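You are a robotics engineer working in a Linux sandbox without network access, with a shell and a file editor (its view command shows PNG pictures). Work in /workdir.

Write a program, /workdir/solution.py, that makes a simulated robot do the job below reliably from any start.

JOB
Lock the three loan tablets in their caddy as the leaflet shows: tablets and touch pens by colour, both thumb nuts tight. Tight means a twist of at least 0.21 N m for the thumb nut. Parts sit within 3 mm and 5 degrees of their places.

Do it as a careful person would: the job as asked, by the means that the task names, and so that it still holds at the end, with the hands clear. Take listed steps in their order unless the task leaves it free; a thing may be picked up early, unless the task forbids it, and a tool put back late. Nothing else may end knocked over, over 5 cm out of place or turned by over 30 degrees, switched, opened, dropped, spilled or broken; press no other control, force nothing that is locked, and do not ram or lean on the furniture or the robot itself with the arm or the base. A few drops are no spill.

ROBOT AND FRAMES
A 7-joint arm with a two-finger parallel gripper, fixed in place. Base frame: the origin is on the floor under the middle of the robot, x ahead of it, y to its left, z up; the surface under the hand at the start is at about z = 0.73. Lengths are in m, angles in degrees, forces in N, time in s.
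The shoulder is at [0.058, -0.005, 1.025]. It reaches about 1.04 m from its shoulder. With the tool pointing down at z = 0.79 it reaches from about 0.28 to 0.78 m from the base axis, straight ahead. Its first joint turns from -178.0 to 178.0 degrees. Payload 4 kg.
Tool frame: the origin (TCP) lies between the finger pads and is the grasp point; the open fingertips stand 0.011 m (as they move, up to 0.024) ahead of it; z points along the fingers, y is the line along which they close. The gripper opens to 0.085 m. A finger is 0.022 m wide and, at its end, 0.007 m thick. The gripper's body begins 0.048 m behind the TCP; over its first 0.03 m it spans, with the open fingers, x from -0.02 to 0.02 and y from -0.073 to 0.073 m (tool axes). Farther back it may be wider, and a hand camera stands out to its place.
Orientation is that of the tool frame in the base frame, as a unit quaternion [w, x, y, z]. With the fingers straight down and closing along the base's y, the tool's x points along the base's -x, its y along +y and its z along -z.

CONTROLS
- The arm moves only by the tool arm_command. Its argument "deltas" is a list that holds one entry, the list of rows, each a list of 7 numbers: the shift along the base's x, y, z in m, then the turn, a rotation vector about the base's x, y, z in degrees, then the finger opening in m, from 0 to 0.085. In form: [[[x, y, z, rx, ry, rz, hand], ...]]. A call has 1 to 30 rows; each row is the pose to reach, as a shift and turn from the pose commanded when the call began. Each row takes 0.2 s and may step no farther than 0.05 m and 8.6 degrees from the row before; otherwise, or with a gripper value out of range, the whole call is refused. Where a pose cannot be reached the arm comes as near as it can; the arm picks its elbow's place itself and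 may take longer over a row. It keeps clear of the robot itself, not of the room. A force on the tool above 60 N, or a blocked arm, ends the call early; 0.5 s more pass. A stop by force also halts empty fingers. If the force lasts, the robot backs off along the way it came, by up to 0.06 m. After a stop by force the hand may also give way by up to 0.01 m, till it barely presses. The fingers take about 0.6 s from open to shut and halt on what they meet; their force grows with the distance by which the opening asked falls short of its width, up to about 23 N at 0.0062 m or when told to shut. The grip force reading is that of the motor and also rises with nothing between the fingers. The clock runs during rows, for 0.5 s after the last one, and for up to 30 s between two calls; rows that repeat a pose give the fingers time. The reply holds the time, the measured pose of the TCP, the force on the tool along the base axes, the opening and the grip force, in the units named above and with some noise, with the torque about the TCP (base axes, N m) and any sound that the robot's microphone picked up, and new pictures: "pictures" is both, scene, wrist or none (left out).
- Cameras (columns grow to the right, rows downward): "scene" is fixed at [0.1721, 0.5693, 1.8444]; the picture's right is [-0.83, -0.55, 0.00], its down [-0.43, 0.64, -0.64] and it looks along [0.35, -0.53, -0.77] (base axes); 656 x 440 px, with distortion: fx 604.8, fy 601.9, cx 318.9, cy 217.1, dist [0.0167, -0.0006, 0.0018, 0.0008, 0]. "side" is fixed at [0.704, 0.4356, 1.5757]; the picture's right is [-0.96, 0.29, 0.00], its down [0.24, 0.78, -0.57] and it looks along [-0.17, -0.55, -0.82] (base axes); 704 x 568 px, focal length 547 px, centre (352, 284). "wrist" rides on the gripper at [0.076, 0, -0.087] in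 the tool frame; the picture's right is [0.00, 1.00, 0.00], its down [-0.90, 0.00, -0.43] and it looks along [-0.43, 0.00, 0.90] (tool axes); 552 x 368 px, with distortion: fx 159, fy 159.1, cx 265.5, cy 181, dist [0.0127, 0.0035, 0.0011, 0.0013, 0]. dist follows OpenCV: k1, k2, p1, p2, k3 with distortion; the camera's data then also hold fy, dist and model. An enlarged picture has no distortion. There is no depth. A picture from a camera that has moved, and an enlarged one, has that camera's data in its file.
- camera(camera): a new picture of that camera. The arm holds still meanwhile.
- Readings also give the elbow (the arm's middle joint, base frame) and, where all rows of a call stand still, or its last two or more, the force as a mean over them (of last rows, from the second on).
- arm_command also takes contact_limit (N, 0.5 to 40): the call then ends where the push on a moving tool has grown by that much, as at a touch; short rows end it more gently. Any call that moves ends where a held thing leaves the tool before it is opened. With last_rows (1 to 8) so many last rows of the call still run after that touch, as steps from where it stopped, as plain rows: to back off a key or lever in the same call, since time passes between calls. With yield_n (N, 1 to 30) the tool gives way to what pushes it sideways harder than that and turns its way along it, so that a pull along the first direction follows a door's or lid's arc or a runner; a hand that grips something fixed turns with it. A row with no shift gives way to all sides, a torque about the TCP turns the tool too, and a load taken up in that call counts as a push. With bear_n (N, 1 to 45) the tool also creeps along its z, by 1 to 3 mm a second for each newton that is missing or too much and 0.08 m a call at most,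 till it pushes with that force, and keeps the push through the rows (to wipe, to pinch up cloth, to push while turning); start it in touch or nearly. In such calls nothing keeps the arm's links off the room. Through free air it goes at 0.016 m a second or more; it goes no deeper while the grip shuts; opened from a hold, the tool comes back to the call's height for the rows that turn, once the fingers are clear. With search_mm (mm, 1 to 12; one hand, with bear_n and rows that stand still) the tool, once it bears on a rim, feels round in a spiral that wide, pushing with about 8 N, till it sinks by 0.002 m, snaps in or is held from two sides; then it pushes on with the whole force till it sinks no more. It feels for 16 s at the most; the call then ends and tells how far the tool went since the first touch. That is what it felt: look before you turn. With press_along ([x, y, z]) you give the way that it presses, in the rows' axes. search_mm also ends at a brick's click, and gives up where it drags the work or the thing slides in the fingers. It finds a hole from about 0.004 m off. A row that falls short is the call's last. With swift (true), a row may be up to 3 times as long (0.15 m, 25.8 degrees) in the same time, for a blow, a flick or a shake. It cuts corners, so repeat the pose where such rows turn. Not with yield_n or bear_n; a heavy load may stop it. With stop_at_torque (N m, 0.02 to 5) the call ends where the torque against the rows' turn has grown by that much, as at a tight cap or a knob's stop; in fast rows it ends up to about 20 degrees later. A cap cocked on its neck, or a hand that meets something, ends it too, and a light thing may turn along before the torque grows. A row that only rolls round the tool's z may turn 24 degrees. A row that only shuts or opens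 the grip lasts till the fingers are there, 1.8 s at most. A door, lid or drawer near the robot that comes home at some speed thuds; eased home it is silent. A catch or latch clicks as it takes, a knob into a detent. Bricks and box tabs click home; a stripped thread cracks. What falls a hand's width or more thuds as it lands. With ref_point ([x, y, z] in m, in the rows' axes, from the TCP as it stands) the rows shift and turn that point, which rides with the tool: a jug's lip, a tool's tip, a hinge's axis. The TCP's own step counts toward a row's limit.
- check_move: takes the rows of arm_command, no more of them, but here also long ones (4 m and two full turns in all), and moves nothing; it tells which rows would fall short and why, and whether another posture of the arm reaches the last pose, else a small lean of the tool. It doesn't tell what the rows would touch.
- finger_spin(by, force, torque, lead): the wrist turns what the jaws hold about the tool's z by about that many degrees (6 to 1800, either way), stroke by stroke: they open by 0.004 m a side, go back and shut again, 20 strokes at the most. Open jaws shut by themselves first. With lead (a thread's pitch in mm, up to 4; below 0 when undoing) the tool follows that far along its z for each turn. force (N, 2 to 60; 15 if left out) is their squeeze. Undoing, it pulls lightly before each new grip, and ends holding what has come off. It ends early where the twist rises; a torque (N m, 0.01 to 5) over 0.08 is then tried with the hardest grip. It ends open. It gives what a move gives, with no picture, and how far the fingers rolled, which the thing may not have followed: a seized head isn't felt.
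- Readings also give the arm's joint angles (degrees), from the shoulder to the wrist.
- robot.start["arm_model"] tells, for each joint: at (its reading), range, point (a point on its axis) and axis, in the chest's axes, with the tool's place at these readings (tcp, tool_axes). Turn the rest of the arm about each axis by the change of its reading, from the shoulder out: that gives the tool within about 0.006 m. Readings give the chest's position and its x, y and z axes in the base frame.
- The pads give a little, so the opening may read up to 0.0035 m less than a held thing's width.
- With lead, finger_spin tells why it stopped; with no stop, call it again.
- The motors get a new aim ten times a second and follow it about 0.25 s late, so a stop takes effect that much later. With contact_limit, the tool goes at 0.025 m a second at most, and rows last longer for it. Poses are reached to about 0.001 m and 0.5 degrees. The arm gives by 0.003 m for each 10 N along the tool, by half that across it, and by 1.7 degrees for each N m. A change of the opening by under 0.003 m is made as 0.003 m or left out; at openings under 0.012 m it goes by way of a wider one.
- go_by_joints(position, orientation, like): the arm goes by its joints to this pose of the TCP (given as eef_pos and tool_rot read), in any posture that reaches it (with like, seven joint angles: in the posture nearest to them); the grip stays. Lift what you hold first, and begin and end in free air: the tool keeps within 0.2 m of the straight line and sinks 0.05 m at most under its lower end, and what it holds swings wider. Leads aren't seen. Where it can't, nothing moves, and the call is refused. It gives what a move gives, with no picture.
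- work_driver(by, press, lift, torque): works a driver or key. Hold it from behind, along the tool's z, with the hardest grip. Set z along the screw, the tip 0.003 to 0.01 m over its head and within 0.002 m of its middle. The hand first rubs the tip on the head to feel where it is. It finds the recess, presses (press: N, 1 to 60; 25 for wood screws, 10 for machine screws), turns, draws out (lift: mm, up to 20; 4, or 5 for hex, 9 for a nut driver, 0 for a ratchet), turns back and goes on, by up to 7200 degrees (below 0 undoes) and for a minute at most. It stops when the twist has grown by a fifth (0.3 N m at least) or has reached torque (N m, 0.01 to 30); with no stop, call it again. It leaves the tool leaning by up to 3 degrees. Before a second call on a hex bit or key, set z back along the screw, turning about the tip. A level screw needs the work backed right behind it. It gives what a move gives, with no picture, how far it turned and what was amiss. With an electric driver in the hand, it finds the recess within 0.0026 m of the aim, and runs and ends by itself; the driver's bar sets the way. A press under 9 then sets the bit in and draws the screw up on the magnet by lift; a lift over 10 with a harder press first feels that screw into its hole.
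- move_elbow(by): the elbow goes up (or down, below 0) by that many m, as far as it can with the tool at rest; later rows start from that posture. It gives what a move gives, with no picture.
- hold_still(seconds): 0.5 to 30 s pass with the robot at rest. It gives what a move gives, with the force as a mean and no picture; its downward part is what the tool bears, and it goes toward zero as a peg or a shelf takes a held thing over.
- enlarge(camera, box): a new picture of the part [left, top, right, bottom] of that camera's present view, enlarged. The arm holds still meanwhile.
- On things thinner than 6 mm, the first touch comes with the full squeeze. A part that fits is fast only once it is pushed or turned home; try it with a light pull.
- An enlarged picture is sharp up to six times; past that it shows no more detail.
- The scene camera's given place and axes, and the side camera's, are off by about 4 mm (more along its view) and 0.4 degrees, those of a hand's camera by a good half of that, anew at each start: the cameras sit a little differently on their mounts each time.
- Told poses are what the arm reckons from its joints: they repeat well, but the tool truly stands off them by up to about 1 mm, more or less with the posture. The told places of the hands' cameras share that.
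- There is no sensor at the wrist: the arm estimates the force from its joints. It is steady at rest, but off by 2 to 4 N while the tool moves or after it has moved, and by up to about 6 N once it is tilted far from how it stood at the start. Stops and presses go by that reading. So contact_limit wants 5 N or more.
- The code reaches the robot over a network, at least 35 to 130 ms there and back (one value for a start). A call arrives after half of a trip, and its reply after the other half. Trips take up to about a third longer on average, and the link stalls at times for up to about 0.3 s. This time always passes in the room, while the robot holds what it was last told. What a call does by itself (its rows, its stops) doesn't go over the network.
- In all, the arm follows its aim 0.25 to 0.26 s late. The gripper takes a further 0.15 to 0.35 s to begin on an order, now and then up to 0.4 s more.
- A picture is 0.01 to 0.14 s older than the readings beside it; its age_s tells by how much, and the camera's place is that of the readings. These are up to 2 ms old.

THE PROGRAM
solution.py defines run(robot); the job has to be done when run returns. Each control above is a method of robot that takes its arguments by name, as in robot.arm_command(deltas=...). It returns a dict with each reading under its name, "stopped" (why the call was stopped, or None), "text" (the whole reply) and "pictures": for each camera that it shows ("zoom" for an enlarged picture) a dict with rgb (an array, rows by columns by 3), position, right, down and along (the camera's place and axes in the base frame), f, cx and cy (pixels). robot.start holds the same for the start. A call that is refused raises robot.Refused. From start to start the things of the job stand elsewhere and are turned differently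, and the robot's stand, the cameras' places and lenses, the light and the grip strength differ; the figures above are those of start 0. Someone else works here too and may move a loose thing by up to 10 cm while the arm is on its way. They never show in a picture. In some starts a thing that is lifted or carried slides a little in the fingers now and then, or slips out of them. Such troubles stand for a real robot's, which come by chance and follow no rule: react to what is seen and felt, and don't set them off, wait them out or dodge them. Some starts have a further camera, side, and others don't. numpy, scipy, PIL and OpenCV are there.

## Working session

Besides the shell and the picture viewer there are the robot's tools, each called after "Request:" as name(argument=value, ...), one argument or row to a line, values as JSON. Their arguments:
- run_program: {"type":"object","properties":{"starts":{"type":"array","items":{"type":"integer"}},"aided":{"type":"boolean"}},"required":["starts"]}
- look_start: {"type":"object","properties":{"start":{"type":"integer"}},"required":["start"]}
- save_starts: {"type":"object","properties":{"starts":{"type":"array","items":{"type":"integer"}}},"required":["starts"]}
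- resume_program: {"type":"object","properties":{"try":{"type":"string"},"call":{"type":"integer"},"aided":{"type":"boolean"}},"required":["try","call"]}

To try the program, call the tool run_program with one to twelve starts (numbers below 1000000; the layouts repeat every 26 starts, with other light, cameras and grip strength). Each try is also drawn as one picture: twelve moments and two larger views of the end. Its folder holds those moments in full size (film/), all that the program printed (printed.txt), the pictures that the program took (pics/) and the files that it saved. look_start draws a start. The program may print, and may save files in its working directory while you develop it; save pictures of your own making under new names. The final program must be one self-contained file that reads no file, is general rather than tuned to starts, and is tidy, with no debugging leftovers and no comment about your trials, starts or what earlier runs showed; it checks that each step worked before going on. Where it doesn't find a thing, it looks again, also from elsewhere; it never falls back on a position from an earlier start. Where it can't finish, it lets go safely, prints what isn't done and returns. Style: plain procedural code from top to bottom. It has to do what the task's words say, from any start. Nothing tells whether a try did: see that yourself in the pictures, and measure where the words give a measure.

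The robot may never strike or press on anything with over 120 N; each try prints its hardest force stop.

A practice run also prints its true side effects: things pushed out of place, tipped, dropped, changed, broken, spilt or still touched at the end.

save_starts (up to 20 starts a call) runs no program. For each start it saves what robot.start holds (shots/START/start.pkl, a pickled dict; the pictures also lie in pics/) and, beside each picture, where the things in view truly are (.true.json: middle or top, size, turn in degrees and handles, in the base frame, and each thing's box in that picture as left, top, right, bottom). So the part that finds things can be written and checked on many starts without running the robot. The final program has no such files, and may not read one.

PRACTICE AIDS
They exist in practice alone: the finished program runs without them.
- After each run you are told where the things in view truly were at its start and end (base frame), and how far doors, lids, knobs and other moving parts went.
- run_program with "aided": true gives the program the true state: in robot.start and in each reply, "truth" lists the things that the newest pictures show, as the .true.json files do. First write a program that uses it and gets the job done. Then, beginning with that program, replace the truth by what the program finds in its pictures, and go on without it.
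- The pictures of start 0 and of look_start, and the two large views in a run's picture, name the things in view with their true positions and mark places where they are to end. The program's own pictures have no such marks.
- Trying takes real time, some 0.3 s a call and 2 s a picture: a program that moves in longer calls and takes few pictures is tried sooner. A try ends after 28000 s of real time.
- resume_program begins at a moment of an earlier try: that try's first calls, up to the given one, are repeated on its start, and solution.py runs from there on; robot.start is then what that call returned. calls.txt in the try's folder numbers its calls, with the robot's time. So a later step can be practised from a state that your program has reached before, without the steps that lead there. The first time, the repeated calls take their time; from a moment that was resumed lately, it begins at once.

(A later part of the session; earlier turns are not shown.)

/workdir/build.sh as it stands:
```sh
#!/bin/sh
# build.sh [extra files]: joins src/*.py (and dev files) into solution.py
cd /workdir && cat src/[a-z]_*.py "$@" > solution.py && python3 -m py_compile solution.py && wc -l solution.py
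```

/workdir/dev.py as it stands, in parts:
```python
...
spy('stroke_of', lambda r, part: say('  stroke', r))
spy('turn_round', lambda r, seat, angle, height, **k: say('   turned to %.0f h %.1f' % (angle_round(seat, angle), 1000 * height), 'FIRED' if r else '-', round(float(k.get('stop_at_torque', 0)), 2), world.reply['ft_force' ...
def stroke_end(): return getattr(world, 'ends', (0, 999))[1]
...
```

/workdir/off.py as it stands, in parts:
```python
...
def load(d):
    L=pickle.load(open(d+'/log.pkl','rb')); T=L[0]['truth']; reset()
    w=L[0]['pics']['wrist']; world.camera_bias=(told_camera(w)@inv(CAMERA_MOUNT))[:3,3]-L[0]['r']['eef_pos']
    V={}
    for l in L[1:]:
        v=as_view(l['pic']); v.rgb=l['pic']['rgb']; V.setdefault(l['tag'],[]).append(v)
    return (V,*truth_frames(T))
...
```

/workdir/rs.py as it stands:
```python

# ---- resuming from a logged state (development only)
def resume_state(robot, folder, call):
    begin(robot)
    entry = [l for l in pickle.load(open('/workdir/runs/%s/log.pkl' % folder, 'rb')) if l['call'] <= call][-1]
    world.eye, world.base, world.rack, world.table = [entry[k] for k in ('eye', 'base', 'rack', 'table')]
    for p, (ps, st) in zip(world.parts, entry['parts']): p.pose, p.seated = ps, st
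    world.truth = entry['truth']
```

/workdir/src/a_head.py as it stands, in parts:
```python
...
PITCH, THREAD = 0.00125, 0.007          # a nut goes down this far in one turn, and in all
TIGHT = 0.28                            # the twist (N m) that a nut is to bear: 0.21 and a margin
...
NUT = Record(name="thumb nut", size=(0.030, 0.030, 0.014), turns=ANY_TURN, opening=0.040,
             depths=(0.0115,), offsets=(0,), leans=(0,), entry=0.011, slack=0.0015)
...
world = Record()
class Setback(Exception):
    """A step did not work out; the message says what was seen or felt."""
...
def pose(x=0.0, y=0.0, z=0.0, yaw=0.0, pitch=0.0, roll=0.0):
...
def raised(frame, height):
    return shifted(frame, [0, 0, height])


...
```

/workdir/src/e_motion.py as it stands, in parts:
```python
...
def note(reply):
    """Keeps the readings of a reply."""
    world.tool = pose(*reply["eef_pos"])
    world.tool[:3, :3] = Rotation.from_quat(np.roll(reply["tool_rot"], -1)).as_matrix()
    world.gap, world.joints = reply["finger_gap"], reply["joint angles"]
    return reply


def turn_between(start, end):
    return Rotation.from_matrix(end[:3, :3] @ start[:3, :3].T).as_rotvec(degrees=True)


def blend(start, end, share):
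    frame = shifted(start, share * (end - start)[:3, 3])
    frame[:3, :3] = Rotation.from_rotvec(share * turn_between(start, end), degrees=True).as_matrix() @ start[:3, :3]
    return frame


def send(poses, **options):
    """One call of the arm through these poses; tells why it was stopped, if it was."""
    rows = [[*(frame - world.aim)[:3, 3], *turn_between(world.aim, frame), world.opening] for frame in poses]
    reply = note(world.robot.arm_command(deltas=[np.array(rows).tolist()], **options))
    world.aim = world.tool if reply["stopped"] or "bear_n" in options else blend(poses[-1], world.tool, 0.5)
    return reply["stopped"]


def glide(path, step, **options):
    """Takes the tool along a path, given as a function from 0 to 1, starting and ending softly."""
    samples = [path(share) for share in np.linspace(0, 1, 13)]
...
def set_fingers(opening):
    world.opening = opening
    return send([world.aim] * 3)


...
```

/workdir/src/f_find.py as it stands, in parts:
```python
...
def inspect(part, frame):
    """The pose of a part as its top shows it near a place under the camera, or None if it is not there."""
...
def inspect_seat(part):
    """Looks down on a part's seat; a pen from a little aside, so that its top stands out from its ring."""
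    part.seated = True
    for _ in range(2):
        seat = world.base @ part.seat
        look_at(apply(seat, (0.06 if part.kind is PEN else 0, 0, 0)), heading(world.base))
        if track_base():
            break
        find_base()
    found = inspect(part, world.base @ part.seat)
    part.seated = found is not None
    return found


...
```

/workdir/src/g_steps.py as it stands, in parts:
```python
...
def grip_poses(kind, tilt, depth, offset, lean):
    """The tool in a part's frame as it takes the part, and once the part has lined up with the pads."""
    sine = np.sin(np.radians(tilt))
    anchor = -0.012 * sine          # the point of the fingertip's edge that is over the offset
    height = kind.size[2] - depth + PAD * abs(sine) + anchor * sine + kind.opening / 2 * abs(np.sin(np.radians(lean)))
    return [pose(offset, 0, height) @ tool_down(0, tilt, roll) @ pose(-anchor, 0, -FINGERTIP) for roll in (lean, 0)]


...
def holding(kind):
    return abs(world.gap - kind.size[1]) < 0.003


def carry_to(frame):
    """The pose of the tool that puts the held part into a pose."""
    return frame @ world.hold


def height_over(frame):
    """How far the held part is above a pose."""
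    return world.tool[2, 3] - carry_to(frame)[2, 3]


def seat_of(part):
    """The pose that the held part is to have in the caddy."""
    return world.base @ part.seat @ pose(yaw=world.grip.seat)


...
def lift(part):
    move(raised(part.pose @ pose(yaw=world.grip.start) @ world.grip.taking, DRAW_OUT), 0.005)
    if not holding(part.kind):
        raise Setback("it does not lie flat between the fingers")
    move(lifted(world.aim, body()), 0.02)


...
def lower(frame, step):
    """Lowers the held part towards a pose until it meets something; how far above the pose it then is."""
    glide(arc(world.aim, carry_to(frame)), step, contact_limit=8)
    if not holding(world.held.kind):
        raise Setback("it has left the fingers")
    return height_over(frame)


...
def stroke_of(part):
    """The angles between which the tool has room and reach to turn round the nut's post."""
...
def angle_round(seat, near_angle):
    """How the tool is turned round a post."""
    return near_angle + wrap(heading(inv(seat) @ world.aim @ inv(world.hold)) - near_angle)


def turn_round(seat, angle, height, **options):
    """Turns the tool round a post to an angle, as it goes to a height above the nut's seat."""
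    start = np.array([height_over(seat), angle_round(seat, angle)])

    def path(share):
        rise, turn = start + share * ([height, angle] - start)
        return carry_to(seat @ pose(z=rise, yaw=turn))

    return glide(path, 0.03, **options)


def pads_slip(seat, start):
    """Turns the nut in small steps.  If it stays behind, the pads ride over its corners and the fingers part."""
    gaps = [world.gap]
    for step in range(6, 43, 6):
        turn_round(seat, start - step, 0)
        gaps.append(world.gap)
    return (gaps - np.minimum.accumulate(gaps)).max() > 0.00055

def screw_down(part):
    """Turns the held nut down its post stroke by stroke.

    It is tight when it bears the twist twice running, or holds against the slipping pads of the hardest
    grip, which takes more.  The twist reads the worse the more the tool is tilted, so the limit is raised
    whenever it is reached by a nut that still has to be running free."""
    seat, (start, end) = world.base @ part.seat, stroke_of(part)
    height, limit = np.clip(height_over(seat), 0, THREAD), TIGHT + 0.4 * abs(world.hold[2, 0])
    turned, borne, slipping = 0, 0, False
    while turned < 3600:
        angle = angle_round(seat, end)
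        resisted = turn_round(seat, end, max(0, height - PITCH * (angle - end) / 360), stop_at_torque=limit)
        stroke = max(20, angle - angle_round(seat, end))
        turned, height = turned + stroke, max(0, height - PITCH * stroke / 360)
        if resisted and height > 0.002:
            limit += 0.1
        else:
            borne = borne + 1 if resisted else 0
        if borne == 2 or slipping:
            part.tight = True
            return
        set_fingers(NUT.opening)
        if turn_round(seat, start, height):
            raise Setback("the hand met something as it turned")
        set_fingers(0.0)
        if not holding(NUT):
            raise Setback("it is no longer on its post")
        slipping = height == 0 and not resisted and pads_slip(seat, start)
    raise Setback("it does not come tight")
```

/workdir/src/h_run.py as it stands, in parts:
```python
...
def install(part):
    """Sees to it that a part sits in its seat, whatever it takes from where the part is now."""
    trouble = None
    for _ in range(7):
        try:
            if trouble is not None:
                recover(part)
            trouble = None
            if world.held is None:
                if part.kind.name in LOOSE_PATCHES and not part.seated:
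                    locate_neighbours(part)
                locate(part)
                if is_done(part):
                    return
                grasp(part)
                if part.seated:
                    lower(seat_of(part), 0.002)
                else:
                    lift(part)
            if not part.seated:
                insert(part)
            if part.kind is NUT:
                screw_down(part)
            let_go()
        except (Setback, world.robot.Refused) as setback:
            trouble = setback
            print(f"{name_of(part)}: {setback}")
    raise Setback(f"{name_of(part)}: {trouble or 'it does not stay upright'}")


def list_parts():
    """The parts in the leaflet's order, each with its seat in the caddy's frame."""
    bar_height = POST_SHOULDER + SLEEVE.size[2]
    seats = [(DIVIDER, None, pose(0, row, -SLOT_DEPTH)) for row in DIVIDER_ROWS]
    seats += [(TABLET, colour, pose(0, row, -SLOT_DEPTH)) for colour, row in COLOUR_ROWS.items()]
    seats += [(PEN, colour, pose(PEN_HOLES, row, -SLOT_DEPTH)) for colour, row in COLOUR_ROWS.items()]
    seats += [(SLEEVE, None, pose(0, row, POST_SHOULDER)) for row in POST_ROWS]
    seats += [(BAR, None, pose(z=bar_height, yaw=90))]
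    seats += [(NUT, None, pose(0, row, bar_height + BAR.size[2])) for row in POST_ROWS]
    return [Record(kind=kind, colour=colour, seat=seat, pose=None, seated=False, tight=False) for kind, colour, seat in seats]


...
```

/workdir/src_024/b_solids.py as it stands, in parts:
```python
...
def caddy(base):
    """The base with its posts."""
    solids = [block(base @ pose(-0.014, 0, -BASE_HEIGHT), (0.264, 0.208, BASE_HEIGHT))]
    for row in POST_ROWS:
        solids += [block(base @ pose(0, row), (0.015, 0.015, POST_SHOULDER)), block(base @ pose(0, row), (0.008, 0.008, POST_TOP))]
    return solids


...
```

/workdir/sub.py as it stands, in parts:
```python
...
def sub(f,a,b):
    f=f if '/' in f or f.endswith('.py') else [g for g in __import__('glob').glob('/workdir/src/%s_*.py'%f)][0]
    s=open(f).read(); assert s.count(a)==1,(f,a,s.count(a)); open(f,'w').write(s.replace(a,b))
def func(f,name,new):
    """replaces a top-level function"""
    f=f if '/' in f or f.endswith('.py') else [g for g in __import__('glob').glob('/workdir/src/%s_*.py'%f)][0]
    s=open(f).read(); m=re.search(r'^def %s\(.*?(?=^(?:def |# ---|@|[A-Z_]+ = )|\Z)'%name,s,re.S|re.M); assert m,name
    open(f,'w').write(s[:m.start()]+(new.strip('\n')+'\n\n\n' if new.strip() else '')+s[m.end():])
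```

```bash
cd /workdir && cat sub.py && python3 - <<'EOF'
from sub import *
func('e','send','''def send(poses, **options):
    """One call of the arm through these poses; tells why it was stopped, if it was.

    Half of what the tool then misses is made up for in the next call, unless it holds on to the caddy."""
    rows = [[*(frame - world.aim)[:3, 3], *turn_between(world.aim, frame), world.opening] for frame in poses]
    reply = note(world.robot.arm_command(deltas=[np.array(rows).tolist()], **options))
    bound = world.held is not None and world.held.seated
    world.aim = world.tool if reply["stopped"] else blend(poses[-1], world.tool, 0 if bound else 0.5)
    return reply["stopped"]
''')
func('g','turn_round','''def turn_round(seat, angle, height, **options):
    """Turns the tool round a post to an angle, as it goes to a height above the nut's seat.

    Tells whether the twist stopped it."""
    start = np.array([(world.aim - carry_to(seat))[2, 3], angle_round(seat, angle)])

    def path(share):
        rise, turn = start + share * ([height, angle] - start)
        return carry_to(seat @ pose(z=rise, yaw=turn))

    stopped = glide(path, 0.03, **options)
    if stopped and "torque" not in stopped:
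        raise Setback(f"the hand was stopped as it turned ({stopped})")
    if norm((world.tool @ inv(world.hold) - seat)[:2, 3]) > 0.004:
        raise Setback("the post is no longer where it was")
    return bool(stopped)
''')
func('g','screw_down','''def screw_down(part):
    """Turns the held nut down its post stroke by stroke.

    It is tight when it bears the twist, and again right at the start of the next stroke, or when it holds
    against the slipping pads of the hardest grip, which takes more.  The twist reads the worse the more the
    tool is tilted, so the limit is raised whenever it is reached by a nut that still has to be running free."""
    seat, (start, end) = world.base @ part.seat, stroke_of(part)
    limit, borne, slipping = TIGHT + 0.4 * abs(world.hold[2, 0]), False, False
    while part.rise > -0.005:
        angle = angle_round(seat, end)
        resisted = turn_round(seat, end, max(0, part.rise - PITCH * (angle - end) / 360), stop_at_torque=limit)
        stroke = angle - angle_round(seat, end)
        part.rise -= PITCH * max(stroke, 15) / 360
        if slipping or borne and resisted and stroke < 20:
            part.tight = True
            return
        borne = resisted and part.rise < 0.002
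        if resisted and not borne:
            limit += 0.1
        set_fingers(NUT.opening)
        turn_round(seat, start, max(0, part.rise))
        set_fingers(0.0)
        if not holding(NUT):
            raise Setback("it is no longer on its post")
        slipping = part.rise < 0 and not resisted and pads_slip(seat, start)
    raise Setback("it does not come tight")
''')
sub('g','''    part.seated = True


def put_back''','''    part.seated, part.rise = True, np.clip(height_over(seat_of(part)), 0, THREAD) if part.kind is NUT else 0


def put_back''')
sub('f','found = inspect(part, world.base @ part.seat)','found = inspect(part, raised(world.base @ part.seat, max(0, part.rise)))')
sub('h','''                if part.seated:
                    lower(seat_of(part), 0.002)
                else:
                    lift(part)
''','''                if not part.seated:
                    lift(part)
                elif part.kind is not NUT:
                    lower(seat_of(part), 0.002)
''')
sub('h','pose=None, seated=False, tight=False) for kind, colour, seat in seats]','pose=None, seated=False, tight=False, rise=THREAD * (kind is NUT))\n            for kind, colour, seat in seats]')
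EOF
grep -n "bear_n" src/*.py
cat > x.py <<'EOF'
def _run(robot):
    global send
    resume_state(robot, '029_start7', 426)
    part = world.parts[-2]
    taking, hold = grip_poses(NUT, 16, 0.0115, 0, 0)
    world.grip = Record(seat=0, start=75, hold=hold, taking=taking, choice=(16, 0.0115, 0, 0))
    entry = [l for l in pickle.load(open('/workdir/runs/029_start7/log.pkl', 'rb')) if l['call'] <= 426][-1]
    world.hold, world.held, world.opening = entry['hold'], part, 0.0
    part.seated = True; part.rise = 0.0065
    install(part)
EOF
sh build.sh dev.py rs.py x.py
```

```text
import re
def sub(f,a,b):
    f=f if '/' in f or f.endswith('.py') else [g for g in __import__('glob').glob('/workdir/src/%s_*.py'%f)][0]
    s=open(f).read(); assert s.count(a)==1,(f,a,s.count(a)); open(f,'w').write(s.replace(a,b))
def func(f,name,new):
    """replaces a top-level function"""
    f=f if '/' in f or f.endswith('.py') else [g for g in __import__('glob').glob('/workdir/src/%s_*.py'%f)][0]
    s=open(f).read(); m=re.search(r'^def %s\(.*?(?=^(?:def |# ---|@|[A-Z_]+ = )|\Z)'%name,s,re.S|re.M); assert m,name
    open(f,'w').write(s[:m.start()]+(new.strip('\n')+'\n\n\n' if new.strip() else '')+s[m.end():])
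1499 solution.py
```

Request:
resume_program(
  try="029_start7",
  call=426,
  aided=true,
)

```text
start 7: the program ran to its end; ended at 1443 s after 140 calls; force stops 0; side effects: none; picture: runs/032_start7/film.png
truly, at the start (base frame, m): caddy base middle [0.706, 0.265, 0.815], turned -36.0 degrees; loan tablet middle [0.511, 0.486, 0.803], turned -45.0 degrees; loan tablet middle [0.488, 0.509, 0.803], turned -45.0 degrees; loan tablet middle [0.465, 0.532, 0.803], turned -45.0 degrees; divider middle [0.442, 0.555, 0.776], turned -45.0 degrees; divider middle [0.423, 0.574, 0.776], turned -45.0 degrees; divider middle [0.404, 0.593, 0.776], turned -45.0 degrees; divider middle [0.385, 0.612, 0.776], turned -45.0 degrees; touch pen middle [0.361, 0.672, 0.789], turned -45.0 degrees; touch pen middle [0.389, 0.7, 0.789], turned -45.0 degrees; touch pen middle [0.417, 0.728, 0.789], turned -45.0 degrees; lock bar middle [0.616, 0.415, 0.736], turned 38.0 degrees; spacer sleeve middle [0.377, 0.435, 0.748], turned -61.0 degrees; spacer sleeve middle [0.413, 0.388, 0.748], turned 16.0 degrees; thumb nut middle [0.535, 0.167, 0.737], turned -76.0 degrees; thumb nut middle [0.461, 0.319, 0.737], turned -165.0 degrees
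truly, at the end (base frame, m): caddy base middle [0.706, 0.264, 0.815], turned -36.0 degrees; loan tablet middle [0.714, 0.275, 0.805], turned -36.0 degrees; loan tablet middle [0.747, 0.252, 0.805], turned -36.0 degrees; loan tablet middle [0.682, 0.299, 0.805], turned -36.0 degrees; divider middle [0.73, 0.264, 0.778], turned -36.0 degrees; divider middle [0.666, 0.311, 0.778], turned -36.0 degrees; divider middle [0.763, 0.241, 0.778], turned -36.0 degrees; touch pen middle [0.671, 0.149, 0.791], turned -51.0 degrees; touch pen middle [0.608, 0.195, 0.791], turned -66.0 degrees; touch pen middle [0.639, 0.172, 0.791], turned -63.0 degrees; lock bar middle [0.715, 0.276, 0.882], turned -36.0 degrees; spacer sleeve middle [0.644, 0.327, 0.858], turned -86.0 degrees; spacer sleeve middle [0.786, 0.224, 0.858], turned -2.0 degrees; thumb nut middle [0.535, 0.167, 0.737], turned -76.0 degrees; thumb nut middle [0.786, 0.224, 0.895], turned 151.0 degrees; model star base middle [0.832, 0.082, 0.741], turned -45.0 degrees
```

```bash
cd /workdir; grep -E "back to|turned to|SLIP|PRINT" runs/032_start7/dev.txt | sed -E 's/ q \[.*//' | cut -c1-160 | awk 'NR%6<2 || NR>42'
```

```text
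1057.1    turned to -80 h 6.2 - 0.39 [3.8, -4.1, -2.3] 0.03 nut [(95.0, 0.902)] base [([0.706, 0.265], -36.0)]
1090.9    back to 5 [0.3 1.6 6.6] [-0.6, -1.7, 2.1] nut [(-71.0, 0.902)] base [([0.706, 0.265], -36.0)]
1097.2    turned to -80 h 5.3 - 0.39 [4.2, -2.8, 0.1] 0.0292 nut [(-158.0, 0.901)] base [([0.706, 0.265], -36.0)]
1129.1    back to 5 [0.4 1.  4.5] [0.6, 0.6, 0.5] nut [(28.0, 0.901)] base [([0.706, 0.265], -36.0)]
1135.5    turned to -80 h 4.5 - 0.39 [4.9, -3.1, 0.9] 0.03 nut [(-56.0, 0.9)] base [([0.706, 0.265], -36.0)]
1169.8    back to 5 [-0.5  1.1  4.3] [-0.2, -1.1, 1.3] nut [(139.0, 0.9)] base [([0.706, 0.265], -36.0)]
1176.1    turned to -80 h 3.6 - 0.39 [4.2, -1.5, 0.0] 0.0292 nut [(52.0, 0.899)] base [([0.706, 0.264], -36.0)]
1208.4    back to 5 [0.2 1.  3.7] [1.2, -0.1, 1.4] nut [(-120.0, 0.899)] base [([0.706, 0.264], -36.0)]
1214.7    turned to -80 h 2.7 - 0.39 [2.5, -3.9, 0.6] 0.03 nut [(155.0, 0.899)] base [([0.706, 0.264], -36.0)]
1248.3    back to 5 [-0.   1.3  2.9] [-0.7, 1.4, 0.1] nut [(-12.0, 0.898)] base [([0.706, 0.264], -36.0)]
1254.7    turned to -80 h 1.8 - 0.39 [3.4, -1.5, 1.1] 0.0292 nut [(-98.0, 0.898)] base [([0.706, 0.264], -36.0)]
1287.5    back to 5 [0.3 1.7 1.8] [-0.8, -0.5, 1.9] nut [(85.0, 0.897)] base [([0.706, 0.264], -36.0)]
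1294.6    turned to -80 h 0.9 - 0.39 [1.5, -2.1, 0.3] 0.0296 nut [(-1.0, 0.897)] base [([0.706, 0.264], -36.0)]
1328.4    back to 5 [-0.2  1.1  0.8] [-0.2, -1.2, 2.0] nut [(-169.0, 0.896)] base [([0.706, 0.264], -36.0)]
1334.8    turned to -80 h 0.0 - 0.39 [2.9, -3.4, 1.7] 0.0292 nut [(108.0, 0.896)] base [([0.706, 0.264], -36.0)]
1341.1    back to 5 [-0.2  1.2  0.9] [-0.5, 0.1, 0.7] nut [(108.0, 0.896)] base [([0.706, 0.264], -36.0)]
1347.9    turned to -80 h 0.0 - 0.39 [4.4, -2.3, -0.1] 0.0292 nut [(21.0, 0.896)] base [([0.706, 0.264], -36.0)]
1354.6    back to 5 [-0.1  1.3  0.3] [-2.1, 0.4, 0.8] nut [(21.0, 0.896)] base [([0.706, 0.264], -36.0)]
1357.5    turned to -1 h 0.0 - 0.0 [3.0, -0.7, 1.1] 0.0296 nut [(15.0, 0.896)] base [([0.706, 0.264], -36.0)]
1358.9    turned to -7 h 0.0 - 0.0 [4.4, -2.0, 0.5] 0.0296 nut [(8.0, 0.896)] base [([0.706, 0.264], -36.0)]
1360.3    turned to -13 h 0.0 - 0.0 [2.4, -1.2, 0.6] 0.0296 nut [(2.0, 0.896)] base [([0.706, 0.264], -36.0)]
1361.7    turned to -19 h 0.0 - 0.0 [4.0, -1.8, 0.8] 0.0296 nut [(-4.0, 0.896)] base [([0.706, 0.264], -36.0)]
1363.0    turned to -25 h 0.0 - 0.0 [2.8, -2.7, 1.0] 0.0292 nut [(-11.0, 0.896)] base [([0.706, 0.264], -36.0)]
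1364.4    turned to -31 h 0.0 - 0.0 [3.7, -2.0, -0.6] 0.0292 nut [(-18.0, 0.895)] base [([0.706, 0.264], -36.0)]
1365.8    turned to -37 h 0.0 - 0.0 [4.0, -1.3, 0.6] 0.0292 nut [(-24.0, 0.895)] base [([0.706, 0.264], -36.0)]
1365.8   SLIP False
1370.0    turned to -80 h 0.0 - 0.39 [3.2, -4.1, 1.9] 0.0292 nut [(-68.0, 0.895)] base [([0.706, 0.264], -36.0)]
1376.7    back to 5 [0.1 1.4 0.8] [-0.3, 0.0, 1.4] nut [(-68.0, 0.895)] base [([0.706, 0.264], -36.0)]
1379.7    turned to -1 h 0.0 - 0.0 [4.7, -1.2, 1.2] 0.0296 nut [(-75.0, 0.895)] base [([0.706, 0.264], -36.0)]
1381.0    turned to -7 h 0.0 - 0.0 [4.7, -2.2, 1.5] 0.0296 nut [(-81.0, 0.895)] base [([0.706, 0.264], -36.0)]
1382.5    turned to -13 h 0.0 - 0.0 [4.6, -1.0, 1.5] 0.0296 nut [(-87.0, 0.895)] base [([0.706, 0.264], -36.0)]
1383.8    turned to -19 h 0.0 - 0.0 [3.5, -1.4, 0.5] 0.0296 nut [(-94.0, 0.895)] base [([0.706, 0.264], -36.0)]
1385.2    turned to -25 h 0.0 - 0.0 [3.5, -1.7, 1.4] 0.0296 nut [(-100.0, 0.895)] base [([0.706, 0.264], -36.0)]
1386.6    turned to -31 h 0.0 - 0.0 [4.6, -1.4, 1.1] 0.0296 nut [(-106.0, 0.895)] base [([0.706, 0.264], -36.0)]
1388.0    turned to -37 h 0.0 - 0.0 [4.1, -0.1, 1.7] 0.0292 nut [(-114.0, 0.895)] base [([0.706, 0.264], -36.0)]
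1388.0   SLIP False
1391.3    turned to -80 h 0.0 - 0.39 [5.6, -2.9, -0.1] 0.0292 nut [(-158.0, 0.895)] base [([0.706, 0.264], -36.0)]
1398.1    back to 5 [0.1 0.5 0.8] [-0.4, 0.4, 1.3] nut [(-158.0, 0.895)] base [([0.706, 0.264], -36.0)]
1401.0    turned to -1 h 0.0 - 0.0 [4.0, -0.8, 1.9] 0.0296 nut [(-165.0, 0.895)] base [([0.706, 0.264], -36.0)]
1402.4    turned to -7 h 0.0 - 0.0 [3.6, 0.3, 0.8] 0.0296 nut [(-171.0, 0.895)] base [([0.706, 0.264], -36.0)]
1403.9    turned to -13 h 0.0 - 0.0 [4.3, -0.4, 1.3] 0.0296 nut [(-177.0, 0.895)] base [([0.706, 0.264], -36.0)]
1405.3    turned to -19 h 0.0 - 0.0 [3.3, -2.4, 0.2] 0.0296 nut [(177.0, 0.895)] base [([0.706, 0.264], -36.0)]
1406.7    turned to -25 h 0.0 - 0.0 [5.1, -2.9, 0.3] 0.0296 nut [(171.0, 0.895)] base [([0.706, 0.264], -36.0)]
1408.0    turned to -31 h 0.0 - 0.0 [4.9, -4.8, 1.2] 0.0296 nut [(165.0, 0.895)] base [([0.706, 0.264], -36.0)]
1409.4    turned to -37 h 0.0 - 0.0 [4.7, -3.7, 0.8] 0.0296 nut [(159.0, 0.895)] base [([0.706, 0.264], -36.0)]
1409.4   SLIP False
1412.8    turned to -80 h 0.0 - 0.39 [0.3, -2.6, -1.0] 0.03 nut [(153.0, 0.895)] base [([0.706, 0.264], -36.0)]
1419.2    back to 5 [-0.1  1.1 -0. ] [-0.3, -0.6, 0.7] nut [(153.0, 0.895)] base [([0.706, 0.264], -36.0)]
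1422.1    turned to -1 h 0.0 - 0.0 [1.3, -0.2, 2.4] 0.0296 nut [(153.0, 0.895)] base [([0.706, 0.264], -36.0)]
1423.5    turned to -7 h 0.0 - 0.0 [3.5, -1.3, 0.4] 0.0288 nut [(153.0, 0.895)] base [([0.706, 0.264], -36.0)]
1425.0    turned to -13 h 0.0 - 0.0 [1.9, -1.5, 0.8] 0.0296 nut [(152.0, 0.895)] base [([0.706, 0.264], -36.0)]
1426.4    turned to -19 h 0.0 - 0.0 [2.0, -3.8, 2.1] 0.03 nut [(152.0, 0.895)] base [([0.706, 0.264], -36.0)]
1427.8    turned to -25 h 0.0 - 0.0 [4.0, -2.1, 1.1] 0.03 nut [(152.0, 0.895)] base [([0.706, 0.264], -36.0)]
1429.1    turned to -31 h 0.0 - 0.0 [1.5, -2.8, 0.6] 0.0296 nut [(152.0, 0.895)] base [([0.706, 0.264], -36.0)]
1430.5    turned to -37 h 0.0 - 0.0 [3.1, -3.3, 0.6] 0.0292 nut [(152.0, 0.895)] base [([0.706, 0.264], -36.0)]
1430.5   SLIP True
1433.9    turned to -80 h 0.0 - 0.39 [-0.4, -3.2, -0.5] 0.03 nut [(151.0, 0.895)] base [([0.706, 0.264], -36.0)]
```

```bash
cd /workdir
sh build.sh dev.py
```

```text
1481 solution.py
```

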